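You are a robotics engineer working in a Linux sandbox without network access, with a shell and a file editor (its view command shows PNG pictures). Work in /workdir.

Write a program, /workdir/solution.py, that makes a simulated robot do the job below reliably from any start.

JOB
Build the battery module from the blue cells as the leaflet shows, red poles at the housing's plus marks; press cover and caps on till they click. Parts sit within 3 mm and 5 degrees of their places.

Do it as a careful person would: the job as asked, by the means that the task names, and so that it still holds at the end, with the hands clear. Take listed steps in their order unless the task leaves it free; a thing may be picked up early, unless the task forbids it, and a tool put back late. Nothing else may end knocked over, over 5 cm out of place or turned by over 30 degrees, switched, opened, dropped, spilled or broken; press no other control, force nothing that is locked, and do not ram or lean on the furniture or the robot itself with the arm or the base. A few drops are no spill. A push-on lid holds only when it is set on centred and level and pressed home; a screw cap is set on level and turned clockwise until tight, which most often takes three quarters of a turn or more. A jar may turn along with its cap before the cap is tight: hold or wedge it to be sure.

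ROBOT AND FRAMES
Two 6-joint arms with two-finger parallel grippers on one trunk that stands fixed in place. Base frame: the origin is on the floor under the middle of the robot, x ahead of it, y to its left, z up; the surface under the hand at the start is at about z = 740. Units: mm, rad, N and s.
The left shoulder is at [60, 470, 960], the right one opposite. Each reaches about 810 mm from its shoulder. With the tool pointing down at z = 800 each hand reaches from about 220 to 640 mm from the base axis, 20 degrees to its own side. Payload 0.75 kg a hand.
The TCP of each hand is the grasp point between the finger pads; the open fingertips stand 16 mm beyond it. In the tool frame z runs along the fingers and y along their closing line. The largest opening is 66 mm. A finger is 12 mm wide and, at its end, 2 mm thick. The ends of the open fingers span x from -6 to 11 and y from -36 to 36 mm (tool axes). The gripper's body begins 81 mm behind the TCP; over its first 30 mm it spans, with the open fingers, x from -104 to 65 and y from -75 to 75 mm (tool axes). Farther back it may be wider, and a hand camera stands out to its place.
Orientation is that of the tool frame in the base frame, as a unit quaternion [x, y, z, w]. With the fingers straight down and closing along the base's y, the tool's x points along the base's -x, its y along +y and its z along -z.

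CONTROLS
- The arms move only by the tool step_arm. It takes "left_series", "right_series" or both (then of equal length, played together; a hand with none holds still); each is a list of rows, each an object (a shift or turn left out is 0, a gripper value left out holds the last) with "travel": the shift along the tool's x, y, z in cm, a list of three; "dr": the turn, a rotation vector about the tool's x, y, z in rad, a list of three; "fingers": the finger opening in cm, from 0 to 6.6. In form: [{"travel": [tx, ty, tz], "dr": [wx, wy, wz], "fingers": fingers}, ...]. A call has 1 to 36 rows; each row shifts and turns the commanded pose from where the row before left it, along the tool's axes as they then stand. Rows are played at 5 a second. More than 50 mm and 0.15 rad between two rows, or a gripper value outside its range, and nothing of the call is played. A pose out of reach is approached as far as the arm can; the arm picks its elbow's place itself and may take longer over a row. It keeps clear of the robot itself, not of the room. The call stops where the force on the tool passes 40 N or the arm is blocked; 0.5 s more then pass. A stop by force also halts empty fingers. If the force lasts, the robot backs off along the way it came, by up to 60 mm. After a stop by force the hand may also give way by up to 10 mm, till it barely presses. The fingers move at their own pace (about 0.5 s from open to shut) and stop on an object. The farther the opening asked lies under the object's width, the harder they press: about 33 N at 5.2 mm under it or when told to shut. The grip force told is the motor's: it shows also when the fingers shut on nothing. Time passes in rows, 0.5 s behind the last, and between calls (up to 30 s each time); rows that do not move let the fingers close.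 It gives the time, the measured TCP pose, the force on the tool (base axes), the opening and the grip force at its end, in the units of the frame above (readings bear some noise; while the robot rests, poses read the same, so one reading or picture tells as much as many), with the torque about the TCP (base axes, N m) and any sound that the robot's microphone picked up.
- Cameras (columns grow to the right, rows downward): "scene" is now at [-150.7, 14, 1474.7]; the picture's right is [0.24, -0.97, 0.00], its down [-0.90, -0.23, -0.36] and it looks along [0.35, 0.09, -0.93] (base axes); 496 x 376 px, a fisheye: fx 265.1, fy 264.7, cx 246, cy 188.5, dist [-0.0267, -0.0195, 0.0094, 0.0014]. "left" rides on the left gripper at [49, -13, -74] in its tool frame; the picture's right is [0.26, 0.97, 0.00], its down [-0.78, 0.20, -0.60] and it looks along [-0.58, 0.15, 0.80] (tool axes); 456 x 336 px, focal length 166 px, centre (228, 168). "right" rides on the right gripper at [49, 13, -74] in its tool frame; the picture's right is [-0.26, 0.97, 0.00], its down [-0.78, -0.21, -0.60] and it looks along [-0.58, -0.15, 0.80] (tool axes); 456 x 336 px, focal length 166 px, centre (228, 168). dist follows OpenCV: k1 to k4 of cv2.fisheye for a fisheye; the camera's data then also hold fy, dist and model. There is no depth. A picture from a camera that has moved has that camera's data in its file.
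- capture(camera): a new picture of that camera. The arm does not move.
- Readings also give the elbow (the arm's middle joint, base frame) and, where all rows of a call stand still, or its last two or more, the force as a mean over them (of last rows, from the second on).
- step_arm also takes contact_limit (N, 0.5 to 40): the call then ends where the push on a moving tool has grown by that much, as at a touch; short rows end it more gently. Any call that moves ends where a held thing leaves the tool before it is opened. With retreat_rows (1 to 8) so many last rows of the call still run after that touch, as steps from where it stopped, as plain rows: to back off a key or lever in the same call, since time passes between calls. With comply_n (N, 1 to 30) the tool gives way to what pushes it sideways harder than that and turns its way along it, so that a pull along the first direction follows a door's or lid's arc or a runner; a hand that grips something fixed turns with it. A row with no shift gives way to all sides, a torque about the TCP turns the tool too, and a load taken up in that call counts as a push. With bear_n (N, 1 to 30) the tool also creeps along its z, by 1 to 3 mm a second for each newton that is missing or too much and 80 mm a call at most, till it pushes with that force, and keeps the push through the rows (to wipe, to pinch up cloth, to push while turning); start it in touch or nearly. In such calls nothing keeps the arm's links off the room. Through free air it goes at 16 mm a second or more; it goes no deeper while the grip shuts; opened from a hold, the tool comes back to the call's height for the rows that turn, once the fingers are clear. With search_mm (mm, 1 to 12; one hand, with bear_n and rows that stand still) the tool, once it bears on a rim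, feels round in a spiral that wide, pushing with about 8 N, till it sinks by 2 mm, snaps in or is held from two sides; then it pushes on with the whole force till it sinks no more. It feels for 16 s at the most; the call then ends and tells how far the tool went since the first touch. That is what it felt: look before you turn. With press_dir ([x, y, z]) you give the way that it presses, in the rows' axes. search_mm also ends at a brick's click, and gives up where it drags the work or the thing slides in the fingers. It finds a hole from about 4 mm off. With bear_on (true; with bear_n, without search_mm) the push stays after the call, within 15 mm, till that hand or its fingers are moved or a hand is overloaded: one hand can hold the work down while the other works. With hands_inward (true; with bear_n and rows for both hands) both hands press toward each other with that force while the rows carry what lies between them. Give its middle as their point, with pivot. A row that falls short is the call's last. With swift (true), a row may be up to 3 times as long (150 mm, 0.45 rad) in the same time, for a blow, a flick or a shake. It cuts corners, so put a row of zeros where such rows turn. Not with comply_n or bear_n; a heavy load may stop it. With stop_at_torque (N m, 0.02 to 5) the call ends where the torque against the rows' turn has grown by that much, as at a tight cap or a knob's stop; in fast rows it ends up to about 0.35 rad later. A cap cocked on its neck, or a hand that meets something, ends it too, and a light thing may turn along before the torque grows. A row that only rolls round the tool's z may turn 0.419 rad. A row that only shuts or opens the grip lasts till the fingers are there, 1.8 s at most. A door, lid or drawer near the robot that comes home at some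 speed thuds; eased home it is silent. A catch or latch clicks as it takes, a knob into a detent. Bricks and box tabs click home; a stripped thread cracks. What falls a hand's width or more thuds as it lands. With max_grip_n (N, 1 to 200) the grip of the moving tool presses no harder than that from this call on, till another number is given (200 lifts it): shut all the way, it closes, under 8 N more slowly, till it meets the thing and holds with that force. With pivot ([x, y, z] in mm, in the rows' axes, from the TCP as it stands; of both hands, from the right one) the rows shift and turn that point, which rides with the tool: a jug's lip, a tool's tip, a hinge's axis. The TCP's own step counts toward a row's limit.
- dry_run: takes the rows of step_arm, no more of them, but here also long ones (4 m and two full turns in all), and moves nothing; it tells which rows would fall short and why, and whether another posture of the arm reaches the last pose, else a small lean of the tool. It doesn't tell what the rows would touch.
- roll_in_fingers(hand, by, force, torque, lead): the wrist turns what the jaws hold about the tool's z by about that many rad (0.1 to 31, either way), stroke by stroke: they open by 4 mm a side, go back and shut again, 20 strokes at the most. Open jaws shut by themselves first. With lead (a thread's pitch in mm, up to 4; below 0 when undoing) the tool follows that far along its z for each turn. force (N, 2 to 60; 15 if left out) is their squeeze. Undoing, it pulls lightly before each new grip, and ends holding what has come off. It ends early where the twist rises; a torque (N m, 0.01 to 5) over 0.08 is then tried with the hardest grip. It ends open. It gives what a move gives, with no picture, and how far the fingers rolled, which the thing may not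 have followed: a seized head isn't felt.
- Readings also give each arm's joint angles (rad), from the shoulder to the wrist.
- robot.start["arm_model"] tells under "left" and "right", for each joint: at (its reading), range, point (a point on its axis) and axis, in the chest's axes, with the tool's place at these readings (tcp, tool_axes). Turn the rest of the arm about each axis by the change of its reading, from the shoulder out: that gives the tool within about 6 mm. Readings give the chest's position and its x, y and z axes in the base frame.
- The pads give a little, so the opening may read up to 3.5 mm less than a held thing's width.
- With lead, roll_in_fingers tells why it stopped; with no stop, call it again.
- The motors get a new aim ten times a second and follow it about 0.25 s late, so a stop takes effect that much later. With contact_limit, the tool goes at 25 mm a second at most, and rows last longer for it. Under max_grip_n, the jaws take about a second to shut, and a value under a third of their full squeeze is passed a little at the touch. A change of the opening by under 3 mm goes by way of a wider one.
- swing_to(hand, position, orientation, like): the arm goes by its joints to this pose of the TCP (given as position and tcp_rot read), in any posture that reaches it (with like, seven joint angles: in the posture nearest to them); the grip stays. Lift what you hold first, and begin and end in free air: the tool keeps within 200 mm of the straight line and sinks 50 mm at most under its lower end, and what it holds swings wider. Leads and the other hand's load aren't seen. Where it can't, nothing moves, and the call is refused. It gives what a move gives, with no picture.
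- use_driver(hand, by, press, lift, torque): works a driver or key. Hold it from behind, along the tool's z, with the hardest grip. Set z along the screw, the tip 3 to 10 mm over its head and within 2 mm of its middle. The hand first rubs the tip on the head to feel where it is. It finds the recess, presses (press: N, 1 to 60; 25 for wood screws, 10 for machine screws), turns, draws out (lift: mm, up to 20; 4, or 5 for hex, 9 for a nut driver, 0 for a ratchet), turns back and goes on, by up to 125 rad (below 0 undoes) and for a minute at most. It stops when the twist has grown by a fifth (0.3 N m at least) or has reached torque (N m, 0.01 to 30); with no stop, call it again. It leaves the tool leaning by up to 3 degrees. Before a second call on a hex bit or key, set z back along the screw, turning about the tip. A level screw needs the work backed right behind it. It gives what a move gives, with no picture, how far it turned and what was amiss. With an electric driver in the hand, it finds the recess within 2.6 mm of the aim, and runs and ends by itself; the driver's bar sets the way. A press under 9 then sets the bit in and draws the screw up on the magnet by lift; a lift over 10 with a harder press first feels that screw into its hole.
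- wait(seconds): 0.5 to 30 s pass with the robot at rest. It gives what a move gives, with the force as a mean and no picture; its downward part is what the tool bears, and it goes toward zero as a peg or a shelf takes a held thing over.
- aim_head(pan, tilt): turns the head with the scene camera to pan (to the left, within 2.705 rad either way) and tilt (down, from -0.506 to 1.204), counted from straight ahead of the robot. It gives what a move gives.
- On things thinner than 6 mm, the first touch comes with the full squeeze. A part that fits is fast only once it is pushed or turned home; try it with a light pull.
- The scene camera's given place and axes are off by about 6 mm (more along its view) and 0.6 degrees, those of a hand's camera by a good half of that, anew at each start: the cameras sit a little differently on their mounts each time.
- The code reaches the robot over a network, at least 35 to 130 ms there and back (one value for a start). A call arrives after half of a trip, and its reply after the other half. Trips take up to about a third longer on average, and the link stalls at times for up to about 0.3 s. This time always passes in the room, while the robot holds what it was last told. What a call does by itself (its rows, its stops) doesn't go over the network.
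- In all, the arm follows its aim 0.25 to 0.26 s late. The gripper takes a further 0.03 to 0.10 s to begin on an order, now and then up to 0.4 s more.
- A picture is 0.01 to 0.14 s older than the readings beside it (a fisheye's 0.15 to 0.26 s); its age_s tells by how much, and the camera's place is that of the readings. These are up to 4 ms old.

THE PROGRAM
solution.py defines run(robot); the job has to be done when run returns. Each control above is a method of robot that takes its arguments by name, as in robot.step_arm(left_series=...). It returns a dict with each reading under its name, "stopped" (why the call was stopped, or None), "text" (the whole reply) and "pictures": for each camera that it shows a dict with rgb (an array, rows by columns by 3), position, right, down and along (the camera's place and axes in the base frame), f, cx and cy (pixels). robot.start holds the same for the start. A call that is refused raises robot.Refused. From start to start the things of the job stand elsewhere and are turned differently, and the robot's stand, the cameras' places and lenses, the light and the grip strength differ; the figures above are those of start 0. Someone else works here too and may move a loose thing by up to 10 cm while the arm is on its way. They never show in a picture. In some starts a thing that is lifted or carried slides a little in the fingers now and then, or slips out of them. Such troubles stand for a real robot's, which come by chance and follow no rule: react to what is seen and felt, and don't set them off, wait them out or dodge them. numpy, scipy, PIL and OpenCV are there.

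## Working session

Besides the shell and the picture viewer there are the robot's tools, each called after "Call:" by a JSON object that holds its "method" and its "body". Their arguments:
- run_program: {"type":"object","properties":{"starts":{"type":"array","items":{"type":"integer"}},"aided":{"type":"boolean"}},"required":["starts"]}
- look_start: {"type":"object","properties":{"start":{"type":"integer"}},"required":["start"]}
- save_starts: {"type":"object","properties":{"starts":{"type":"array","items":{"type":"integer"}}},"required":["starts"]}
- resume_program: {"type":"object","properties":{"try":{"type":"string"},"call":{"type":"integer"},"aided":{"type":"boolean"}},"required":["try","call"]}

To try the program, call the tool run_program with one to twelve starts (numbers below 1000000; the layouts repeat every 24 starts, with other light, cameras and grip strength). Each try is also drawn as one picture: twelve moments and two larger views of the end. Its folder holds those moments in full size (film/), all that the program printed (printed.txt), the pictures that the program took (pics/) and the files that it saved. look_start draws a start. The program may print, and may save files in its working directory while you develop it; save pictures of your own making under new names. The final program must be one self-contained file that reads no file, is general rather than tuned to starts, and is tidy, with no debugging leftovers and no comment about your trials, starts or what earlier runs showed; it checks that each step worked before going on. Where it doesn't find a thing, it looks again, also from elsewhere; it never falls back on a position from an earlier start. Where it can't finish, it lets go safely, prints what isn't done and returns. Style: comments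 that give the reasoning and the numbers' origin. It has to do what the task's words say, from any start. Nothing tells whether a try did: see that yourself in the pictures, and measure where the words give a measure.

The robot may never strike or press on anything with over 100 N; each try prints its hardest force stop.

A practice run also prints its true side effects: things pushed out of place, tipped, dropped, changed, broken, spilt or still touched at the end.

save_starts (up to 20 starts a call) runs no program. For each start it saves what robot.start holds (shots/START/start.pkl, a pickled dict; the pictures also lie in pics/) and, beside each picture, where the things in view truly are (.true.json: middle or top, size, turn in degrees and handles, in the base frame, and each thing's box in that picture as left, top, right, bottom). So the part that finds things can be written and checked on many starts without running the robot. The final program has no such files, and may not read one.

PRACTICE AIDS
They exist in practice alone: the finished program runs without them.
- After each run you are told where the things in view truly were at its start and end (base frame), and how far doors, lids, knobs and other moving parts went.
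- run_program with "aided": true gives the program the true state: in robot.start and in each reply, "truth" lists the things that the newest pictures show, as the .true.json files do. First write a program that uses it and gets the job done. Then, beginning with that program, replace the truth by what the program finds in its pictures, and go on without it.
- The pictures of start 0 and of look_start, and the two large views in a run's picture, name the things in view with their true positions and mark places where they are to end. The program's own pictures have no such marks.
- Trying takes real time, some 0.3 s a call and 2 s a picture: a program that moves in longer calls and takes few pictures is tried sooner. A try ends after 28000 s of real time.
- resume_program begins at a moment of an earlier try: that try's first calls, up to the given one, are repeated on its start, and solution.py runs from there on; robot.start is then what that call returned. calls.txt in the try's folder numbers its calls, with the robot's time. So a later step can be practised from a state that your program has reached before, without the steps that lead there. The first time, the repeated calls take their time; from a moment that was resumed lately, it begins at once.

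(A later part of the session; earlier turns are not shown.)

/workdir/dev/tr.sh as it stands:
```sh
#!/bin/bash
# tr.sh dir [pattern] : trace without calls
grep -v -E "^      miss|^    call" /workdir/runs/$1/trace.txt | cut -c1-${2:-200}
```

Call:
{"method": "run_program", "body": {"starts": [131,133,143,123,141,128,120,121,122,134,135,136], "aided": true}}

```text
start 131: the program ran to its end; ended at 906 s after 385 calls; force stops 0; side effects: none; picture: runs/018_start131/film.png
truly, at the start (base frame, mm): blue cell middle [321.0, 14.0, 791.0], turned 36.0 degrees; blue cell middle [470.0, 235.0, 797.0], turned -106.0 degrees; blue cell middle [395.0, 340.0, 797.0], turned 90.0 degrees; blue cell middle [678.0, 159.0, 791.0], turned 74.0 degrees; blue cell middle [638.0, 239.0, 791.0], turned 110.0 degrees; blue cell middle [631.0, 314.0, 791.0], turned 111.0 degrees; busbar carrier middle [577.0, -350.0, 761.0], turned -90.0 degrees; copper strap middle [572.0, 14.0, 745.0], turned -92.0 degrees; copper strap middle [395.0, -182.0, 745.0], turned 93.0 degrees; copper strap middle [322.0, -334.0, 745.0], turned 95.0 degrees; copper strap middle [457.0, -495.0, 745.0], turned 42.0 degrees; silver strap middle [489.0, -254.0, 745.0], turned 24.0 degrees; silver strap middle [341.0, -163.0, 745.0], turned 55.0 degrees; busbar cover middle [403.0, -305.0, 748.0], turned -89.0 degrees; red pole cap middle [300.0, 163.0, 750.0], turned -76.0 degrees; black pole cap middle [353.0, 102.0, 750.0], turned -113.0 degrees
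truly, at the end (base frame, mm): blue cell middle [486.0, 25.0, 801.0], turned -90.0 degrees; blue cell middle [485.0, -95.0, 801.0], turned -90.0 degrees; blue cell middle [485.0, -35.0, 801.0], turned -90.0 degrees; blue cell middle [485.0, -125.0, 801.0], turned 90.0 degrees; blue cell middle [486.0, -5.0, 801.0], turned 90.0 degrees; blue cell middle [485.0, -65.0, 801.0], turned 90.0 degrees; busbar carrier middle [485.0, -51.0, 849.0], turned -90.0 degrees; silver strap middle [470.0, 40.0, 850.0], turned 90.0 degrees; busbar cover middle [485.0, -51.0, 852.0], turned -90.0 degrees; red pole cap middle [470.0, 54.0, 857.0], turned 75.0 degrees; mica strip middle [340.0, 665.0, 751.0], turned -89.0 degrees; mica strip middle [425.0, 665.0, 751.0], turned -90.0 degrees; end block middle [340.0, 840.0, 756.0], turned -90.0 degrees
The module is built.

start 133: the program ran to its end; ended at 1339 s after 418 calls; force stops 0; side effects: none; picture: runs/018_start133/film.png
truly, at the start (base frame, mm): blue cell middle [342.0, 115.0, 759.0], turned -175.0 degrees; blue cell middle [316.0, 249.0, 791.0], turned 134.0 degrees; blue cell middle [460.0, 333.0, 797.0], turned -19.0 degrees; blue cell middle [540.0, 146.0, 783.0], turned -120.0 degrees; blue cell middle [535.0, 305.0, 797.0], turned 90.0 degrees; blue cell middle [535.0, 390.0, 797.0], turned -90.0 degrees; busbar carrier middle [566.0, -319.0, 761.0], turned -87.0 degrees; copper strap middle [372.0, 120.0, 745.0], turned -177.0 degrees; copper strap middle [393.0, -311.0, 745.0], turned -34.0 degrees; copper strap middle [326.0, -463.0, 745.0], turned -177.0 degrees; copper strap middle [340.0, 25.0, 745.0], turned 55.0 degrees; copper strap middle [406.0, -409.0, 745.0], turned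 -20.0 degrees; silver strap middle [396.0, -245.0, 745.0], turned 80.0 degrees; silver strap middle [323.0, -201.0, 745.0], turned -128.0 degrees; busbar cover middle [483.0, -252.0, 748.0], turned -89.0 degrees; red pole cap middle [576.0, 42.0, 750.0], turned 5.0 degrees
truly, at the end (base frame, mm): blue cell middle [485.0, -44.0, 801.0], turned -90.0 degrees; blue cell middle [486.0, 76.0, 801.0], turned -90.0 degrees; blue cell middle [485.0, 46.0, 801.0], turned 90.0 degrees; blue cell middle [485.0, -74.0, 801.0], turned 90.0 degrees; blue cell middle [485.0, -14.0, 801.0], turned 90.0 degrees; blue cell middle [485.0, 16.0, 801.0], turned -91.0 degrees; busbar carrier middle [486.0, 1.0, 849.0], turned -91.0 degrees; busbar cover middle [486.0, 1.0, 852.0], turned -91.0 degrees; red pole cap middle [576.0, 42.0, 750.0], turned 5.0 degrees; mica strip middle [340.0, 715.0, 751.0], turned -89.0 degrees; mica strip middle [425.0, 715.0, 751.0], turned -90.0 degrees
Not done: red cap, black cap

start 143: the program ran to its end; ended at 1429 s after 484 calls; force stops 0; side effects: none; picture: runs/018_start143/film.png
truly, at the start (base frame, mm): blue cell middle [449.0, 298.0, 797.0], turned 40.0 degrees; blue cell middle [454.0, 382.0, 797.0], turned 154.0 degrees; blue cell middle [420.0, 500.0, 791.0], turned -82.0 degrees; blue cell middle [593.0, 179.0, 791.0], turned -21.0 degrees; blue cell middle [635.0, 299.0, 791.0], turned 88.0 degrees; blue cell middle [755.0, 308.0, 791.0], turned 109.0 degrees; busbar carrier middle [335.0, -109.0, 756.0], turned -90.0 degrees; copper strap middle [317.0, -332.0, 745.0], turned -31.0 degrees; copper strap middle [374.0, -264.0, 745.0], turned -22.0 degrees; copper strap middle [357.0,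 -408.0, 745.0], turned 52.0 degrees; copper strap middle [359.0, -111.0, 745.0], turned 92.0 degrees; copper strap middle [602.0, -2.0, 745.0], turned 117.0 degrees; silver strap middle [361.0, 97.0, 745.0], turned -38.0 degrees; busbar cover middle [475.0, -192.0, 748.0], turned -87.0 degrees; red pole cap middle [406.0, -184.0, 750.0], turned 109.0 degrees; black pole cap middle [277.0, -121.0, 750.0], turned 81.0 degrees
truly, at the end (base frame, mm): blue cell middle [485.0, 125.0, 801.0], turned -90.0 degrees; blue cell middle [485.0, 64.0, 801.0], turned -90.0 degrees; blue cell middle [485.0, 4.0, 801.0], turned -90.0 degrees; blue cell middle [484.0, 34.0, 801.0], turned 90.0 degrees; blue cell middle [485.0, 94.0, 801.0], turned 90.0 degrees; blue cell middle [484.0, -25.0, 801.0], turned 90.0 degrees; busbar carrier middle [485.0, 49.0, 849.0], turned -90.0 degrees; copper strap middle [500.0, 109.0, 850.0], turned -90.0 degrees; copper strap middle [501.0, 48.0, 850.0], turned -92.0 degrees; copper strap middle [500.0, -10.0, 850.0], turned -92.0 degrees; copper strap middle [468.0, 79.0, 850.0], turned 90.0 degrees; copper strap middle [602.0, -2.0, 745.0], turned 117.0 degrees; silver strap middle [589.0, -108.0, 745.0], turned 177.0 degrees; busbar cover middle [475.0, -192.0, 748.0], turned -87.0 degrees; red pole cap middle [406.0, -184.0, 750.0], turned 109.0 degrees; mica strip middle [340.0, 765.0, 751.0], turned -89.0 degrees
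Not done: copper strap, silver strap, silver strap, cover, red cap, black cap

start 123: the program ran to its end; ended at 840 s after 383 calls; force stops 0; side effects: none; picture: runs/018_start123/film.png
truly, at the start (base frame, mm): blue cell middle [352.0, 292.0, 791.0], turned 132.0 degrees; blue cell middle [395.0, 455.0, 797.0], turned -90.0 degrees; blue cell middle [322.0, 602.0, 791.0], turned -141.0 degrees; blue cell middle [602.0, 336.0, 791.0], turned -34.0 degrees; blue cell middle [477.0, 423.0, 797.0], turned -63.0 degrees; blue cell middle [653.0, 535.0, 791.0], turned 112.0 degrees; busbar carrier middle [581.0, -122.0, 761.0], turned 83.0 degrees; copper strap middle [616.0, 152.0, 745.0], turned 92.0 degrees; copper strap middle [328.0, 35.0, 745.0], turned 33.0 degrees; copper strap middle [465.0, -300.0, 745.0], turned 136.0 degrees; copper strap middle [339.0, -144.0, 745.0], turned -62.0 degrees; copper strap middle [544.0, -116.0, 745.0], turned -81.0 degrees; silver strap middle [358.0, -79.0, 745.0], turned -50.0 degrees; busbar cover middle [464.0, -119.0, 748.0], turned -83.0 degrees; red pole cap middle [566.0, 271.0, 750.0], turned -91.0 degrees; black pole cap middle [607.0, 250.0, 750.0], turned 33.0 degrees
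truly, at the end (base frame, mm): blue cell middle [485.0, 165.0, 801.0], turned -90.0 degrees; blue cell middle [485.0, 195.0, 801.0], turned 90.0 degrees; blue cell middle [485.0, 105.0, 801.0], turned -90.0 degrees; blue cell middle [485.0, 134.0, 801.0], turned 90.0 degrees; blue cell middle [485.0, 225.0, 801.0], turned -90.0 degrees; blue cell middle [485.0, 75.0, 801.0], turned 90.0 degrees; busbar carrier middle [485.0, 150.0, 849.0], turned -89.0 degrees; silver strap middle [469.0, 59.0, 850.0], turned -89.0 degrees; silver strap middle [469.0, 239.0, 850.0], turned -89.0 degrees; busbar cover middle [485.0, 150.0, 852.0], turned 90.0 degrees; red pole cap middle [468.0, 255.0, 857.0], turned -69.0 degrees; black pole cap middle [470.0, 45.0, 857.0], turned 41.0 degrees
The module is built.

start 141: the program ran to its end; ended at 955 s after 407 calls; force stops 0; side effects: none; picture: runs/018_start141/film.png
truly, at the start (base frame, mm): blue cell middle [320.0, 390.0, 791.0], turned 89.0 degrees; blue cell middle [395.0, 455.0, 797.0], turned -90.0 degrees; blue cell middle [311.0, 515.0, 791.0], turned 26.0 degrees; blue cell middle [586.0, 261.0, 791.0], turned -115.0 degrees; blue cell middle [518.0, 407.0, 797.0], turned -105.0 degrees; blue cell middle [535.0, 540.0, 797.0], turned -90.0 degrees; busbar carrier middle [372.0, -236.0, 749.0], turned 76.0 degrees; copper strap middle [556.0, -120.0, 745.0], turned 110.0 degrees; copper strap middle [314.0, -239.0, 745.0], turned -135.0 degrees; copper strap middle [429.0, -266.0, 745.0], turned 36.0 degrees; copper strap middle [364.0, 191.0, 745.0], turned 15.0 degrees; copper strap middle [322.0, 148.0, 745.0], turned -169.0 degrees; silver strap middle [579.0, 106.0, 745.0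], turned 93.0 degrees; silver strap middle [663.0, -132.0, 745.0], turned 98.0 degrees; busbar cover middle [481.0, -144.0, 748.0], turned -89.0 degrees; red pole cap middle [387.0, -7.0, 750.0], turned -67.0 degrees
truly, at the end (base frame, mm): blue cell middle [486.0, 225.0, 801.0], turned -90.0 degrees; blue cell middle [486.0, 195.0, 801.0], turned 90.0 degrees; blue cell middle [486.0, 135.0, 801.0], turned 91.0 degrees; blue cell middle [485.0, 75.0, 801.0], turned 90.0 degrees; blue cell middle [486.0, 105.0, 801.0], turned -90.0 degrees; blue cell middle [485.0, 166.0, 801.0], turned -90.0 degrees; busbar carrier middle [486.0, 150.0, 849.0], turned -89.0 degrees; silver strap middle [470.0, 61.0, 850.0], turned 91.0 degrees; busbar cover middle [486.0, 150.0, 852.0], turned -90.0 degrees; black pole cap middle [471.0, 45.0, 857.0], turned 96.0 degrees
The module is built.

start 128: the program ran to its end; ended at 1467 s after 576 calls; force stops 0; side effects: none; picture: runs/018_start128/film.png
truly, at the start (base frame, mm): blue cell middle [325.0, 216.0, 791.0], turned 25.0 degrees; blue cell middle [445.0, 396.0, 797.0], turned 66.0 degrees; blue cell middle [396.0, 532.0, 791.0], turned 118.0 degrees; blue cell middle [608.0, 154.0, 791.0], turned -89.0 degrees; blue cell middle [559.0, 391.0, 797.0], turned 72.0 degrees; blue cell middle [614.0, 459.0, 791.0], turned 21.0 degrees; busbar carrier middle [331.0, -33.0, 749.0], turned 89.0 degrees; copper strap middle [383.0, -207.0, 745.0], turned 1.0 degrees; copper strap middle [388.0, -23.0, 745.0], turned 59.0 degrees; copper strap middle [561.0, -231.0, 745.0], turned 167.0 degrees; copper strap middle [372.0, -279.0, 745.0], turned -62.0 degrees; copper strap middle [499.0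, -346.0, 745.0], turned -137.0 degrees; silver strap middle [317.0, -196.0, 745.0], turned -166.0 degrees; silver strap middle [414.0, -386.0, 745.0], turned -43.0 degrees; busbar cover middle [467.0, -197.0, 748.0], turned -85.0 degrees; red pole cap middle [329.0, 112.0, 750.0], turned -124.0 degrees
truly, at the end (base frame, mm): blue cell middle [485.0, 36.0, 801.0], turned 91.0 degrees; blue cell middle [485.0, 5.0, 801.0], turned -90.0 degrees; blue cell middle [485.0, 65.0, 801.0], turned -90.0 degrees; blue cell middle [485.0, -25.0, 801.0], turned 90.0 degrees; blue cell middle [485.0, 96.0, 801.0], turned 90.0 degrees; blue cell middle [486.0, 126.0, 801.0], turned -90.0 degrees; busbar carrier middle [-103.0, 165.0, 49.0], turned 37.0 degrees; copper strap middle [388.0, -23.0, 745.0], turned 59.0 degrees; copper strap middle [561.0, -231.0, 745.0], turned 167.0 degrees; copper strap middle [372.0, -279.0, 745.0], turned -62.0 degrees; copper strap middle [499.0, -346.0, 745.0], turned -137.0 degrees; silver strap middle [415.0, -378.0, 745.0], turned -43.0 degrees; busbar cover middle [467.0, -197.0, 748.0], turned -85.0 degrees; red pole cap middle [329.0, 112.0, 750.0], turned -124.0 degrees; black pole cap middle [629.0, 206.0, 750.0], turned -49.0 degrees; mica strip middle [340.0, 765.0, 751.0], turned -89.0 degrees
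Not done: carrier, copper strap, copper strap, copper strap, copper strap, copper strap, silver strap, silver strap, cover, red cap, black cap

start 120: the program ran to its end; ended at 700 s after 318 calls; force stops 0; side effects: none; picture: runs/018_start120/film.png
truly, at the start (base frame, mm): blue cell middle [395.0, 269.0, 794.0], turned -140.0 degrees; blue cell middle [400.0, 365.0, 797.0], turned 28.0 degrees; blue cell middle [345.0, 490.0, 797.0], turned 90.0 degrees; blue cell middle [529.0, 227.0, 791.0], turned -114.0 degrees; blue cell middle [485.0, 405.0, 797.0], turned 90.0 degrees; blue cell middle [637.0, 462.0, 791.0], turned -175.0 degrees; busbar carrier middle [474.0, -289.0, 760.0], turned -9.0 degrees; copper strap middle [450.0, -103.0, 745.0], turned -71.0 degrees; copper strap middle [295.0, 60.0, 745.0], turned 172.0 degrees; copper strap middle [291.0, 20.0, 745.0], turned 158.0 degrees; copper strap middle [320.0, 233.0, 745.0], turned -69.0 degrees; silver strap middle [347.0, -30.0, 745.0], turned -95.0 degrees; silver strap middle [580.0, 55.0, 745.0], turned 95.0 degrees; busbar cover middle [274.0, -326.0, 748.0], turned 98.0 degrees; black pole cap middle [399.0, -89.0, 750.0], turned 105.0 degrees; module housing middle [435.0, 100.0, 793.0], turned -90.0 degrees
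truly, at the end (base frame, mm): blue cell middle [436.0, 25.0, 801.0], turned 90.0 degrees; blue cell middle [436.0, 55.0, 801.0], turned -90.0 degrees; blue cell middle [435.0, 175.0, 801.0], turned -90.0 degrees; blue cell middle [435.0, 115.0, 801.0], turned -89.0 degrees; blue cell middle [435.0, 145.0, 801.0], turned 90.0 degrees; blue cell middle [435.0, 85.0, 801.0], turned 91.0 degrees; busbar carrier middle [435.0, 99.0, 849.0], turned -89.0 degrees; copper strap middle [452.0, 160.0, 850.0], turned -89.0 degrees; silver strap middle [418.0, 190.0, 850.0], turned 93.0 degrees; busbar cover middle [435.0, 99.0, 852.0], turned 91.0 degrees; red pole cap middle [418.0, 204.0, 857.0], turned 112.0 degrees; mica strip middle [290.0, 815.0, 751.0], turned -89.0 degrees; mica strip middle [375.0, 815.0, 751.0], turned -90.0 degrees
The module is built.

start 121: the program ran to its end; ended at 830 s after 355 calls; force stops 0; side effects: none; picture: runs/018_start121/film.png
truly, at the start (base frame, mm): blue cell middle [454.0, 276.0, 797.0], turned -160.0 degrees; blue cell middle [397.0, 396.0, 797.0], turned -86.0 degrees; blue cell middle [432.0, 531.0, 753.0], turned -78.0 degrees; blue cell middle [648.0, 301.0, 791.0], turned -141.0 degrees; blue cell middle [535.0, 355.0, 797.0], turned 90.0 degrees; blue cell middle [653.0, 405.0, 791.0], turned -125.0 degrees; busbar carrier middle [577.0, -250.0, 761.0], turned -90.0 degrees; copper strap middle [318.0, -85.0, 745.0], turned 5.0 degrees; copper strap middle [598.0, -68.0, 745.0], turned -116.0 degrees; copper strap middle [397.0, -357.0, 745.0], turned -14.0 degrees; copper strap middle [570.0, 88.0, 745.0], turned -127.0 degrees; copper strap middle [360.0, -120.0, 745.0], turned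 -5.0 degrees; silver strap middle [337.0, 156.0, 745.0], turned 91.0 degrees; busbar cover middle [438.0, -245.0, 748.0], turned -170.0 degrees; red pole cap middle [301.0, 295.0, 750.0], turned 83.0 degrees; black pole cap middle [331.0, -13.0, 750.0], turned 115.0 degrees
truly, at the end (base frame, mm): blue cell middle [486.0, 65.0, 801.0], turned -90.0 degrees; blue cell middle [486.0, 5.0, 801.0], turned -90.0 degrees; blue cell middle [485.0, -25.0, 801.0], turned 90.0 degrees; blue cell middle [485.0, 35.0, 801.0], turned 90.0 degrees; blue cell middle [485.0, 125.0, 801.0], turned -89.0 degrees; blue cell middle [485.0, 95.0, 801.0], turned 90.0 degrees; busbar carrier middle [485.0, 50.0, 849.0], turned -89.0 degrees; copper strap middle [500.0, 111.0, 850.0], turned -90.0 degrees; silver strap middle [468.0, 141.0, 850.0], turned 90.0 degrees; busbar cover middle [485.0, 50.0, 852.0], turned 91.0 degrees; red pole cap middle [468.0, 155.0, 857.0], turned 135.0 degrees; black pole cap middle [471.0, -55.0, 857.0], turned 175.0 degrees; mica strip middle [340.0, 765.0, 751.0], turned -89.0 degrees; mica strip middle [425.0, 765.0, 751.0], turned -90.0 degrees
The module is built.

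start 122: the program ran to its end; ended at 828 s after 364 calls; force stops 0; side effects: none; picture: runs/018_start122/film.png
truly, at the start (base frame, mm): blue cell middle [395.0, 170.0, 797.0], turned -90.0 degrees; blue cell middle [395.0, 255.0, 797.0], turned -90.0 degrees; blue cell middle [410.0, 433.0, 753.0], turned 72.0 degrees; blue cell middle [637.0, 221.0, 791.0], turned 44.0 degrees; blue cell middle [535.0, 255.0, 797.0], turned 90.0 degrees; blue cell middle [642.0, 327.0, 753.0], turned 16.0 degrees; busbar carrier middle [346.0, -142.0, 751.0], turned -92.0 degrees; copper strap middle [345.0, -441.0, 745.0], turned 105.0 degrees; copper strap middle [555.0, -190.0, 745.0], turned 67.0 degrees; copper strap middle [634.0, -376.0, 745.0], turned 76.0 degrees; copper strap middle [387.0, -165.0, 745.0], turned -170.0 degrees; copper strap middle [339.0, -12.0, 745.0], turned 49.0 degrees; silver strap middle [480.0, -206.0, 745.0], turned -159.0 degrees; silver strap middle [391.0, -103.0, 745.0], turned -67.0 degrees; busbar cover middle [490.0, -377.0, 748.0], turned -79.0 degrees; red pole cap middle [276.0, -231.0, 750.0], turned -84.0 degrees
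truly, at the end (base frame, mm): blue cell middle [486.0, 26.0, 801.0], turned -90.0 degrees; blue cell middle [485.0, -34.0, 801.0], turned -91.0 degrees; blue cell middle [486.0, -64.0, 801.0], turned 90.0 degrees; blue cell middle [486.0, -4.0, 801.0], turned 90.0 degrees; blue cell middle [486.0, -94.0, 801.0], turned -90.0 degrees; blue cell middle [486.0, -124.0, 801.0], turned 90.0 degrees; busbar carrier middle [485.0, -50.0, 849.0], turned -90.0 degrees; busbar cover middle [485.0, -50.0, 852.0], turned -90.0 degrees; mica strip middle [340.0, 665.0, 751.0], turned -89.0 degrees; mica strip middle [425.0, 665.0, 751.0], turned -90.0 degrees; end block middle [340.0, 840.0, 756.0], turned -90.0 degrees
The module is built.

start 134: the program ran to its end; ended at 2341 s after 895 calls; force stops 1, the hardest at 40 N; side effects: none; picture: runs/018_start134/film.png
truly, at the start (base frame, mm): blue cell middle [345.0, 220.0, 797.0], turned -90.0 degrees; blue cell middle [415.0, 269.0, 797.0], turned -21.0 degrees; blue cell middle [416.0, 376.0, 797.0], turned -118.0 degrees; blue cell middle [540.0, 141.0, 791.0], turned 167.0 degrees; blue cell middle [487.0, 262.0, 797.0], turned 75.0 degrees; blue cell middle [619.0, 255.0, 791.0], turned 155.0 degrees; busbar carrier middle [424.0, -445.0, 749.0], turned 5.0 degrees; copper strap middle [313.0, 13.0, 745.0], turned 7.0 degrees; copper strap middle [299.0, -245.0, 745.0], turned -177.0 degrees; copper strap middle [686.0, -308.0, 745.0], turned -65.0 degrees; copper strap middle [277.0, -187.0, 745.0], turned -32.0 degrees; copper strap middle [350.0, -46.0, 745.0], turned -97.0 degrees; silver strap middle [271.0, 91.0, 745.0], turned 93.0 degrees; busbar cover middle [476.0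, -245.0, 748.0], turned -16.0 degrees; red pole cap middle [335.0, -159.0, 750.0], turned 131.0 degrees; black pole cap middle [257.0, -48.0, 750.0], turned 117.0 degrees
truly, at the end (base frame, mm): blue cell middle [436.0, -46.0, 801.0], turned -90.0 degrees; blue cell middle [436.0, -16.0, 801.0], turned 90.0 degrees; blue cell middle [436.0, 14.0, 801.0], turned -90.0 degrees; blue cell middle [436.0, 44.0, 801.0], turned 90.0 degrees; blue cell middle [436.0, 74.0, 801.0], turned -90.0 degrees; blue cell middle [436.0, -75.0, 801.0], turned 90.0 degrees; busbar carrier middle [436.0, -1.0, 849.0], turned -90.0 degrees; copper strap middle [236.0, -373.0, 745.0], turned 93.0 degrees; silver strap middle [271.0, 91.0, 745.0], turned 93.0 degrees; busbar cover middle [476.0, -245.0, 748.0], turned -16.0 degrees; mica strip middle [290.0, 715.0, 751.0], turned -89.0 degrees; mica strip middle [375.0, 715.0, 751.0], turned -89.0 degrees; mica strip middle [460.0, 715.0, 751.0], turned -89.0 degrees
Not done: carrier, copper strap, copper strap, copper strap, copper strap, copper strap, silver strap, silver strap, cover, red cap, black cap

start 135: the program ran to its end; ended at 896 s after 376 calls; force stops 0; side effects: none; picture: runs/018_start135/film.png
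truly, at the start (base frame, mm): blue cell middle [390.0, 263.0, 797.0], turned -128.0 degrees; blue cell middle [245.0, 408.0, 753.0], turned -167.0 degrees; blue cell middle [403.0, 417.0, 797.0], turned -26.0 degrees; blue cell middle [485.0, 320.0, 797.0], turned -90.0 degrees; blue cell middle [526.0, 461.0, 797.0], turned 98.0 degrees; blue cell middle [630.0, 476.0, 791.0], turned -19.0 degrees; busbar carrier middle [527.0, -200.0, 761.0], turned -90.0 degrees; copper strap middle [444.0, -108.0, 745.0], turned -153.0 degrees; copper strap middle [386.0, -185.0, 745.0], turned 78.0 degrees; copper strap middle [322.0, 25.0, 745.0], turned -171.0 degrees; copper strap middle [539.0, 42.0, 745.0], turned 138.0 degrees; copper strap middle [251.0, 27.0, 745.0], turned 103.0 degrees; silver strap middle [316.0, 128.0, 745.0], turned 119.0 degrees; silver strap middle [296.0, -37.0, 745.0], turned -104.0 degrees; busbar cover middle [332.0, -321.0, 748.0], turned -56.0 degrees; red pole cap middle [591.0, 211.0, 750.0], turned -162.0 degrees
truly, at the end (base frame, mm): blue cell middle [435.0, 85.0, 801.0], turned 90.0 degrees; blue cell middle [436.0, 25.0, 801.0], turned 90.0 degrees; blue cell middle [435.0, 115.0, 801.0], turned -90.0 degrees; blue cell middle [436.0, 144.0, 801.0], turned 90.0 degrees; blue cell middle [436.0, 175.0, 801.0], turned -90.0 degrees; blue cell middle [436.0, 55.0, 801.0], turned -90.0 degrees; busbar carrier middle [436.0, 99.0, 849.0], turned -89.0 degrees; silver strap middle [421.0, 9.0, 850.0], turned 91.0 degrees; busbar cover middle [436.0, 99.0, 852.0], turned -89.0 degrees; black pole cap middle [421.0, -6.0, 857.0], turned 29.0 degrees; mica strip middle [290.0, 815.0, 751.0], turned -89.0 degrees; mica strip middle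 [375.0, 815.0, 751.0], turned -90.0 degrees
The module is built.

start 136: the program ran to its end; ended at 780 s after 350 calls; force stops 0; side effects: none; picture: runs/018_start136/film.png
truly, at the start (base frame, mm): blue cell middle [298.0, 98.0, 791.0], turned -171.0 degrees; blue cell middle [252.0, 287.0, 791.0], turned -155.0 degrees; blue cell middle [258.0, 465.0, 791.0], turned -12.0 degrees; blue cell middle [468.0, 205.0, 783.0], turned -91.0 degrees; blue cell middle [485.0, 355.0, 797.0], turned 90.0 degrees; blue cell middle [485.0, 440.0, 797.0], turned -90.0 degrees; busbar carrier middle [502.0, -215.0, 758.0], turned -93.0 degrees; copper strap middle [352.0, -203.0, 745.0], turned 115.0 degrees; copper strap middle [394.0, -428.0, 745.0], turned -111.0 degrees; copper strap middle [252.0, -300.0, 745.0], turned 15.0 degrees; copper strap middle [271.0, -114.0, 745.0], turned 135.0 degrees; copper strap middle [543.0, -44.0, 745.0], turned 161.0 degrees; silver strap middle [552.0, 110.0, 745.0], turned -163.0 degrees; busbar cover middle [425.0, -240.0, 748.0], turned -90.0 degrees; black pole cap middle [309.0, -20.0, 750.0], turned -67.0 degrees; module housing middle [435.0, 49.0, 793.0], turned -90.0 degrees
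truly, at the end (base frame, mm): blue cell middle [435.0, 124.0, 801.0], turned -90.0 degrees; blue cell middle [435.0, 64.0, 801.0], turned -90.0 degrees; blue cell middle [435.0, 34.0, 801.0], turned 90.0 degrees; blue cell middle [435.0, -26.0, 801.0], turned 90.0 degrees; blue cell middle [435.0, 4.0, 801.0], turned -90.0 degrees; blue cell middle [435.0, 94.0, 801.0], turned 90.0 degrees; busbar carrier middle [435.0, 50.0, 849.0], turned -89.0 degrees; silver strap middle [419.0, 139.0, 850.0], turned -87.0 degrees; busbar cover middle [435.0, 50.0, 852.0], turned -89.0 degrees; red pole cap middle [418.0, 155.0, 857.0], turned -161.0 degrees; mica strip middle [290.0, 765.0, 751.0], turned -89.0 degrees; mica strip middle [375.0, 765.0, 751.0], turned -90.0 degrees
The module is built.
```

```bash
cd /workdir; dev/tr.sh 018_start133 230 | head -30; echo; dev/tr.sh 018_start143 230 | head -30
```

```text
SURVEY [] [487.  -5. 789.] cpu 27
 ROOM red cap [578.  37. 750.] up1.00 left cost 124.1 home False stop [424. 443.] rough True w15 lean 20
    look#1 red cap held=False ok=True pres 0.88 agree 0.56 d [ 0.2 -0.  -0.1] [ 0.3  0.6 -0.1] true [-43.  92.   4.] yaw -85 tilt 0 err [ 1.3 -0.5 -0. ]
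Setback: the fingers don't get down to the red cap
 ROOM red cap [578.  36. 750.] up1.00 left cost 131.5 home False stop [300.  44.] rough True w15 lean 20
    look#2 red cap held=False ok=True pres 0.89 agree 0.65 d [-0.2 -0.1 -0.1] [-0.2  0.4  0.2] true [-43.  91.   4.] yaw -85 tilt 0 err [ 1.1  0.4 -0.1]
Setback: the fingers don't get down to the red cap
 ROOM red cap [578.  37. 750.] up1.00 left cost 137.7 home False stop [309. -23.] rough True w15 lean 20
    look#3 red cap held=False ok=True pres 0.88 agree 0.65 d [-0.1  0.3 -0.1] [-0.4 -0.   0.1] true [-43.  91.   4.] yaw -85 tilt 0 err [ 1.   0.8 -0.2]
Setback: the fingers don't get down to the red cap
 LEG cell [318. 244. 790.] up1.00 left cost 2.2 home True stop None rough False w56 lean 12
    look#4 cell held=False ok=True pres 1.21 agree 0.85 d [ 2.  -0.5  0.2] [-0.2 -1.2  0.5] true [-249. -168.   45.] yaw 44 tilt 0 err [-1.4 -1.  -0.5]
    look#5 cell held=True ok=True pres 1.32 agree 0.80 d [ 0.5 -0.5 -1.2] [-0.2 -0.4  0.2] true [-248. -169.   90.] yaw 44 tilt 0 err [-2.3  0.4 -1.4]
    look#6 cell held=True ok=True pres 1.32 agree 0.81 d [ 0.  -0.3 -0.3] [-0.2 -0.2  0.1] true [-75.   0. 167.] yaw 0 tilt 1 err [-0.3 -1.2 -1.5]
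    look#7 cell held=True ok=True pres 1.28 agree 0.82 d [0.3 0.2 0.2] [ 0.1 -0.3 -0.1] true [-74.   2. 117.] yaw 0 tilt 1 err [-0.4 -0.9 -1.6]
   down [-0.5 -1.1 -1.6]
   down [ 0.1 -1.2 -0. ]
    look#8 cell held=True ok=True pres 1.14 agree 0.67 d [0.6 0.6 1.6] [ 0.3 -0.2 -0. ] true [-75.   1.  55.] yaw 0 tilt 1 err [ 1.6 -1.1  0.1]
   held misfit 0.41
    look#9 cell held=False ok=True pres 0.77 agree 0.71 d [0.  2.1 0.4] [ 1.4 -0.6  0.7] true [-75.   1.  55.] yaw 0 tilt 0 err [ 0.9 -0.   0.5]
   misfit 0.50 [1.6 2.6 1.1]
 LEG cell [538. 385. 797.] up1.00 left cost 0.7 home True stop None rough False w56 lean 30
    look#10 cell held=False ok=True pres 0.06 agree 0.88 d [0.1 0.4 1.6] [ 0.2 -0.1 -1. ] true [-391.   51.   51.] yaw 0 tilt 0 err [0.6 0.5 1.1]
    look#11 cell held=True ok=True pres 0.07 agree 0.66 d [ 0.4 -0.3 -0.4] [-0.3 -0.1  0.8] true [-390.   51.   96.] yaw 0 tilt 0 err [0.9 0.3 0.5]
    look#12 cell held=True ok=True pres 1.16 agree 0.77 d [ 0.3 -0.7 -0. ] [-0.5 -0.2  0. ] true [-13.  -1. 166.] yaw -1 tilt 1 err [ 0.8 -0.9  0.6]
    look#13 cell held=True ok=True pres 1.07 agree 0.82 d [ 0.  -0.2  0.2] [-0.1 -0.  -0.1] true [-15.   3. 115.] yaw 0 tilt 0 err [ 0.3 -0.9  0.2]
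   down [ 0.7 -0.6 -0.9]
   down [ 0.4 -0.9  0.3]
    look#14 cell held=True ok=True pres 0.91 agree 0.74 d [ 0.3 -0.3 -0.3] [-0.2 -0.1 -0.3] true [-15.   1.  55.] yaw 0 tilt 0 err [ 1.  -0.9 -0.2]
   held misfit 0.27

SURVEY [('copper', 4)] [495.  62. 789.] cpu 28
 ROOM copper strap [612.  12. 745.] up1.00 left cost 127.1 home False stop [364. 206.] rough True w15 lean 48
    look#1 copper strap held=False ok=True pres 0.92 agree 0.76/0.78 d [-0.3  0.9 -0.2] [0.4 0.1 0.7] true [ 52. 117.  -1.] yaw 27 tilt 0 err [-0.4  0.1  0.6]
Setback: the fingers don't get down to the copper strap
 ROOM copper strap [612.  12. 745.] up1.00 left cost 128.0 home False stop [311. 287.] rough True w15 lean 51
    look#2 copper strap held=False ok=True pres 0.90 agree 0.88 d [-0.6  0.1 -0.7] [-0.2  0.1 -0.1] true [ 52. 117.  -1.] yaw 27 tilt 0 err [-1.  -0.  -0.1]
Setback: the fingers don't get down to the copper strap
 ROOM copper strap [612.  13. 744.] up1.00 left cost 135.6 home False stop [635. 481.] rough True w15 lean 51
    look#3 copper strap held=False ok=True pres 0.89 agree 0.77 d [0.1 0.1 0.6] [ 0.3 -0.3 -0.3] true [ 52. 117.  -1.] yaw 27 tilt 0 err [-1.   0.1  0.5]
Setback: the fingers don't get down to the copper strap
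 LEG cell [456. 309. 796.] up1.00 left cost 1.7 home True stop None rough False w56 lean 12
    look#4 cell held=False ok=True pres 0.70 agree 0.78 d [-1.2  0.4  0.5] [ 0.3  1.  -0.2] true [-248.  -36.   51.] yaw -50 tilt 0 err [ 0.4  0.4 -0.4]
    look#5 cell held=True ok=True pres 0.98 agree 0.73 d [ 2.9 -0.4 -0.9] [-0.2 -1.8  0.2] true [-249.  -37.   95.] yaw -50 tilt 0 err [ 0.1  1.  -1.4]
    look#6 cell held=True ok=True pres 1.34 agree 0.80 d [ 0.1  0.  -0.9] [ 0.1 -0.3  0.5] true [-76.   1. 168.] yaw 0 tilt 1 err [ 0.4 -1.1 -1.4]
    look#7 cell held=True ok=True pres 1.33 agree 0.83 d [-0.2  0.5  0.5] [0.2 0.2 0. ] true [-73.   0. 116.] yaw -1 tilt 1 err [-0.6  0.1 -0.9]
   down [-0.6 -0.7 -0.5]
   down [-0.4 -0.8 -0.7]
    look#8 cell held=True ok=True pres 1.10 agree 0.70 d [1.2 0.5 1.1] [ 0.3 -0.7 -0.1] true [-74.   0.  55.] yaw 0 tilt 1 err [ 0.5  0.1 -0.5]
   held misfit 0.28
    look#9 cell held=False ok=True pres 0.63 agree 0.75 d [-0.6  1.3  1.2] [ 1.1 -0.   0.7] true [-75.   0.  55.] yaw 0 tilt 0 err [0.6 0.6 0.7]
   misfit 0.50 [1.  1.7 1.2]
 LEG cell [460. 394. 796.] up1.00 left cost 0.4 home True stop None rough False w56 lean 22
    look#10 cell held=False ok=True pres -0.40 agree 0.68 d [-0.2  0.4  1.7] [-0.2  0.  -0.2] true [-332.  -31.   51.] yaw 64 tilt 0 err [-0.4  0.4  0.6]
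    look#11 cell held=True ok=True pres 0.00 agree 0.57 d [ 0.2  0.5 -1.1] [0.4 0.4 0. ] true [-331.  -33.   95.] yaw 64 tilt 0 err [-0.3  0.4  0.7]
    look#12 cell held=True ok=True pres 1.14 agree 0.72 d [1.  0.1 0.2] [-0.  -0.7 -0.1] true [-14.   0. 170.] yaw 0 tilt 1 err [-0.5  0.2  0.3]
    look#13 cell held=True ok=True pres 1.09 agree 0.73 d [-1.2 -0.3  0. ] [-0.2  0.7 -0. ] true [-14.   0. 113.] yaw 0 tilt 0 err [-1.1  0.4 -0. ]
   down [1.6 0.3 0.3]
   down [1.6 0.4 1.6]
    look#14 cell held=True ok=True pres 0.88 agree 0.73 d [-0.3  0.2 -0. ] [ 0.2  0.4 -0.3] true [-14.   0.  55.] yaw 0 tilt 1 err [-1.4  0.6  0.1]
   held misfit 0.23
```

```bash
cd /workdir; for s in 131 123 141 120 121 122 135 136; do echo == $s; dev/tr.sh 018_start$s 200 | grep -E "Setback|UNEXPL|SEARCHED|ROOM|searched|END|ok=False|DOUBT"; done
```

```text
== 131
 ROOM copper strap [ 609. -119.  745.] up1.00 right cost 8.4 home False stop [ 297. -132.] rough True w15 lean 21
 ROOM copper strap [575.  17. 745.] up1.00 left cost 120.2 home False stop [606. 402.] rough True w15 lean 51
END cpu 96 calls 385
== 123
 ROOM silver strap [577.  80. 745.] up1.00 left cost 7.5 home False stop [289.  91.] rough True w15 lean 30
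    look#3 silver strap held=True ok=False pres -0.03 agree 0.15/0.16/0.18 d [0. 0. 0.] [0. 0. 0.] true [  60. -189.   44.] yaw 89 tilt 7 err [1.9 0.  1.6]
Setback: stopped in row 7 (left hand): the held thing left the tool; the commanded pose is now the measured one
SEARCHED cell [389.4 460.1   0. ] -> [([648.0, 537.0, 790.0], np.float64(1.0)), ([597.0, 338.0, 790.0], np.float64(1.0)), ([389.0, 458.0, 798.0], np.float64(1.0))]  true [-306.  -89.   51.] yaw 0 tilt
Setback: stopped in row 7 (left hand): the held thing left the tool; the commanded pose is now the measured one
SEARCHED cell [391.5 453.2   0. ] -> [([648.0, 536.0, 790.0], np.float64(1.0)), ([597.0, 338.0, 790.0], np.float64(1.0)), ([389.0, 457.0, 797.0], np.float64(1.0))]  true [-305.  -90.   51.] yaw 0 tilt
END cpu 96 calls 383
== 141
 ROOM silver strap [588. 107. 745.] up1.00 left cost 5.9 home False stop [355. 282.] rough False w12.8 lean 30
Setback: the cell does not sit in its place
END cpu 104 calls 407
== 120
END cpu 81 calls 318
== 121
 ROOM copper strap [586.  89. 745.] up1.00 left cost 8.1 home False stop [333.  88.] rough True w15 lean 15
    look#84 silver strap held=False ok=False pres -0.68 agree 0.00/-1.00/-1.00 d [0. 0. 0.] [0. 0. 0.] true [ 155. -194.    0.] yaw 1 tilt 0 err [-65.   15.1  -1.1]
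Setback: the silver strap is not where it was
SEARCHED silver strap [322.8 -45.5 757.4] -> [([308.0, -105.0, 745.0], np.float64(1.0))]  true [ 155. -194.   -1.] yaw 1 tilt 0 err [0.6 0.5 0.2]
END cpu 86 calls 355
== 122
END cpu 90 calls 364
== 135
 ROOM copper strap [537.  45. 745.] up1.00 left cost 7.3 home False stop [280.  61.] rough True w15 lean 24
Setback: the cell doesn't sit in the hand as it should
SEARCHED cell [387.3 263.6   0. ] -> [([240.0, 408.0, 753.0], np.float64(-0.03)), ([354.0, 284.0, 772.0], np.float64(0.36))]  true [-183.  -76.   26.] yaw 0 tilt 67 err [ 0.2 -0.6  0.3]
Setback: stopped in row 8 (left hand): the held thing left the tool; the commanded pose is now the measured one
SEARCHED cell [598.  522.7   0. ] -> [([598.0, 562.0, 759.0], np.float64(-0.07))]  true [-459.  171.    7.] yaw -24 tilt 90 err [ 0.5 -1.1  7.1]
Setback: the copper strap can't be built in as it is held
END cpu 95 calls 376
== 136
 ROOM copper strap [540. -38. 745.] up1.00 right cost 8.2 home False stop [284. -63.] rough True w15 lean 31
 ROOM silver strap [548. 116. 745.] up1.00 left cost 5.0 home False stop [613. 487.] rough False w8.6 lean 12
 ROOM red cap [509.  13. 750.] up1.00 left cost 7.3 home False stop [584. 449.] rough True w15 lean 33
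END cpu 89 calls 350
```

```bash
cd /workdir; ls -la --time-style=full-iso runs/018_start134/trace.txt runs/018_start134/survey.pkl runs/018_start131/trace.txt runs/018_start136/trace.txt runs/018_start136/survey.pkl; for s in 133 143; do awk '/ROOM/{f=1} /LEG/{exit} f' runs/018_start$s/trace.txt | cut -c1-175 | head -24; echo; done
```

```text
-rw-r--r-- 1 agent agent  71265 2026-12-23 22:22:21.747276834 +0000 runs/018_start131/trace.txt
-rw-r--r-- 1 agent agent 321002 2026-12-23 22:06:20.507074467 +0000 runs/018_start134/survey.pkl
-rw-r--r-- 1 agent agent 146958 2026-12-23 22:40:28.071316539 +0000 runs/018_start134/trace.txt
-rw-r--r-- 1 agent agent 320951 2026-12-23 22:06:27.638239872 +0000 runs/018_start136/survey.pkl
-rw-r--r-- 1 agent agent  64842 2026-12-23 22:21:16.483274449 +0000 runs/018_start136/trace.txt
 ROOM red cap [578.  37. 750.] up1.00 left cost 124.1 home False stop [424. 443.] rough True w15 lean 20
    call#42 t135 r n33  gap66.0 F[ 0  1 -5]  
      miss [-0.2 -0.3 -0.6] q [-5.1 -0.3  2.   2.7 -1.5 -4.9] way [-1. -1. -1.  1.  1.  1.] fr [1.05] at [-0.461, -0.59, 2.04, -0.066, 1.7, 0.061] aim [-0.4608, -0.5994, 2.021
    call#43 t142 l n33  gap24.9 F[-18  15   1]  
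      miss [-0.1 -1.8  0.6] q [ -2.7   8.2 -18.3   2.    9.7   0.2] way [-1.  1. -1.  1.  1. -1.] fr [1.01] at [-0.705, 1.136, 0.572, 0.023, 1.07, -2.372] aim [-0.7071, 1.1159
    look#1 red cap held=False ok=True pres 0.88 agree 0.56 d [ 0.2 -0.  -0.1] [ 0.3  0.6 -0.1] true [-43.  92.   4.] yaw -85 tilt 0 err [ 1.3 -0.5 -0. ]
    call#45 t144 l n7  gap24.9 F[-15  14   8]  
      miss [ 1.6 -3.7  8.9] q [ -3.   -1.3 -25.1   1.1  15.4  -3.4] way [-1.   1.  -0.3  0.8 -1.  -0.6] fr [1.01] at [-0.71, 1.204, 0.555, 0.035, 1.009, -2.379] aim [-0.7118, 
    call#46 t146 l n5  gap24.9 F[-13  10   9]  
      miss [ 0.3 -6.2 12.1] q [ -4.5 -11.8 -13.3  -9.    8.    5.5] way [ 1.   1.  -0.5 -1.  -1.   1. ] fr [1.01] at [-0.71, 1.182, 0.597, 0.024, 0.983, -2.368] aim [-0.7009, 
    call#47 t147 l n5  gap24.9 F[-15  11  11]  
      miss [ 1.2 -8.3 14.4] q [ -7.4 -11.3 -20.3  -3.7   6.5  -7.1] way [ 1.   1.  -0.8  0.9 -1.  -0.9] fr [1.01] at [-0.71, 1.178, 0.606, 0.028, 0.97, -2.377] aim [-0.6981, 1
Setback: the fingers don't get down to the red cap
 ROOM red cap [578.  36. 750.] up1.00 left cost 131.5 home False stop [300.  44.] rough True w15 lean 20
    call#48 t158 l n6  gap24.9 F[-12  11   2]  
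      miss [ 1.3 -0.3  1.2] q [ 1.   2.3 -7.7 -0.1  1.3  4.9] way [ 1.  1. -1. -1.  1.  1.] fr [1.01] at [-0.702, 1.133, 0.569, 0.021, 1.07, -2.367] aim [-0.6982, 1.1187, 0.55
    look#2 red cap held=False ok=True pres 0.89 agree 0.65 d [-0.2 -0.1 -0.1] [-0.2  0.4  0.2] true [-43.  91.   4.] yaw -85 tilt 0 err [ 1.1  0.4 -0.1]
    call#50 t160 l n7  gap24.9 F[-1  1  7]  
      miss [ 2.3 -4.1  9. ] q [ -2.2   1.1 -29.4  -0.7  13.8  -0.1] way [-1.   1.  -0.4  0.7 -1.  -0.5] fr [1.02] at [-0.707, 1.216, 0.531, 0.024, 1.023, -2.379] aim [-0.7096,
    call#51 t162 l n5  gap24.9 F[-15  12  10]  
      miss [ 2.2 -4.9 12.2] q [ -1.5  -5.9 -25.8  -7.9  15.1   4.8] way [ 1.   1.  -0.6 -0.1 -1.   1. ] fr [1.02] at [-0.705, 1.194, 0.572, 0.016, 1.002, -2.372] aim [-0.699, 
    call#52 t164 l n5  gap24.9 F[-15  11  10]  
      miss [ 3.  -5.6 14.4] q [ -3.  -10.6 -22.4  -2.   10.4  -6.4] way [ 1.   1.  -0.8  0.9 -1.  -0.8] fr [1.02] at [-0.705, 1.182, 0.597, 0.021, 0.983, -2.381] aim [-0.6975,
Setback: the fingers don't get down to the red cap

 ROOM copper strap [612.  12. 745.] up1.00 left cost 127.1 home False stop [364. 206.] rough True w15 lean 48
    call#42 t130 r n19  gap66.0 F[ 2  1 -4]  
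    call#43 t134 r n19  gap66.0 F[ 2  1 -2]  
      miss [ 0.7 -0.6  0.8] q [-3.7  3.  -4.5  3.   0.7 -4. ] way [-1. -1. -1.  1.  1.  1.] fr [0.97] at [-0.684, -0.585, 2.035, 0.113, 1.7, -0.082] aim [-0.6849, -0.5973, 2.0
    call#44 t142 l n34  gap25.0 F[-16  11   6]  
      miss [-0.  -1.9  1. ] q [ -2.1   4.7 -12.7   7.1   6.2  -4.3] way [-1.  1. -1. -1. -1.  1.] fr [0.99] at [-0.651, 1.131, 0.771, -0.592, 0.562, 1.096] aim [-0.6536, 1.113
    look#1 copper strap held=False ok=True pres 0.92 agree 0.76/0.78 d [-0.3  0.9 -0.2] [0.4 0.1 0.7] true [ 52. 117.  -1.] yaw 27 tilt 0 err [-0.4  0.1  0.6]
    call#46 t144 l n7  gap25.0 F[-12   9   9]  
      miss [ 2.4 -1.3  6.4] q [  0.7  -1.9 -16.   13.2   9.4 -15.2] way [-0.5  1.  -1.  -1.  -1.   1. ] fr [0.98] at [-0.651, 1.222, 0.726, -0.632, 0.511, 1.143] aim [-0.6539,
    call#47 t145 l n5  gap25.0 F[-10   8  11]  
      miss [ 4.9 -0.9  9.3] q [  3.   -5.6 -12.   -4.   -1.3   1.5] way [-0.7  1.  -1.  -1.  -1.   1. ] fr [0.98] at [-0.649, 1.215, 0.744, -0.663, 0.492, 1.175] aim [-0.6551,
    call#48 t147 l n5  gap25.0 F[-17  12  13]  
      miss [ 4.9 -1.1 11.2] q [  2.6  -8.2 -15.6  10.9   5.7 -18.4] way [-1.  1. -1. -1. -1.  1.] fr [0.98] at [-0.651, 1.208, 0.757, -0.663, 0.489, 1.171] aim [-0.6582, 1.203
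Setback: the fingers don't get down to the copper strap
 ROOM copper strap [612.  12. 745.] up1.00 left cost 128.0 home False stop [311. 287.] rough True w15 lean 51
    call#49 t154 l n16  gap25.0 F[-10   7   6]  
      miss [2.6 1.3 0.2] q [  2.2   4.5 -11.4  19.5   2.  -21. ] way [ 1.  1. -1. -1. -1.  1.] fr [0.98] at [-0.637, 1.121, 0.819, -0.733, 0.515, 1.237] aim [-0.6346, 1.1039, 
    look#2 copper strap held=False ok=True pres 0.90 agree 0.88 d [-0.6  0.1 -0.7] [-0.2  0.1 -0.1] true [ 52. 117.  -1.] yaw 27 tilt 0 err [-1.  -0.  -0.1]
    call#51 t156 l n7  gap25.0 F[-12  10  13]  
      miss [ 3.7 -2.6 12.7] q [  0.9 -11.3 -12.   -0.4   5.  -11.3] way [-0.6  1.  -1.  -1.  -1.   1. ] fr [0.97] at [-0.637, 1.21, 0.77, -0.831, 0.485, 1.335] aim [-0.6406, 1
    call#52 t158 l n5  gap25.0 F[-15  12  13]  
      miss [ 3.7 -3.3 14.7] q [  0.8 -14.7  -9.4 -10.2   4.6  -3.5] way [-0.5  1.  -1.  -1.  -1.   1. ] fr [0.97] at [-0.637, 1.199, 0.796, -0.867, 0.475, 1.372] aim [-0.64, 1
    call#53 t159 l n5  gap25.0 F[-15  10  16]  
      miss [ 3.4 -3.5 15. ] q [  0.1 -15.3 -12.7   8.4  10.1 -23.1] way [-0.1  1.  -1.  -1.  -1.   1. ] fr [0.97] at [-0.637, 1.196, 0.805, -0.866, 0.475, 1.372] aim [-0.6376,
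```

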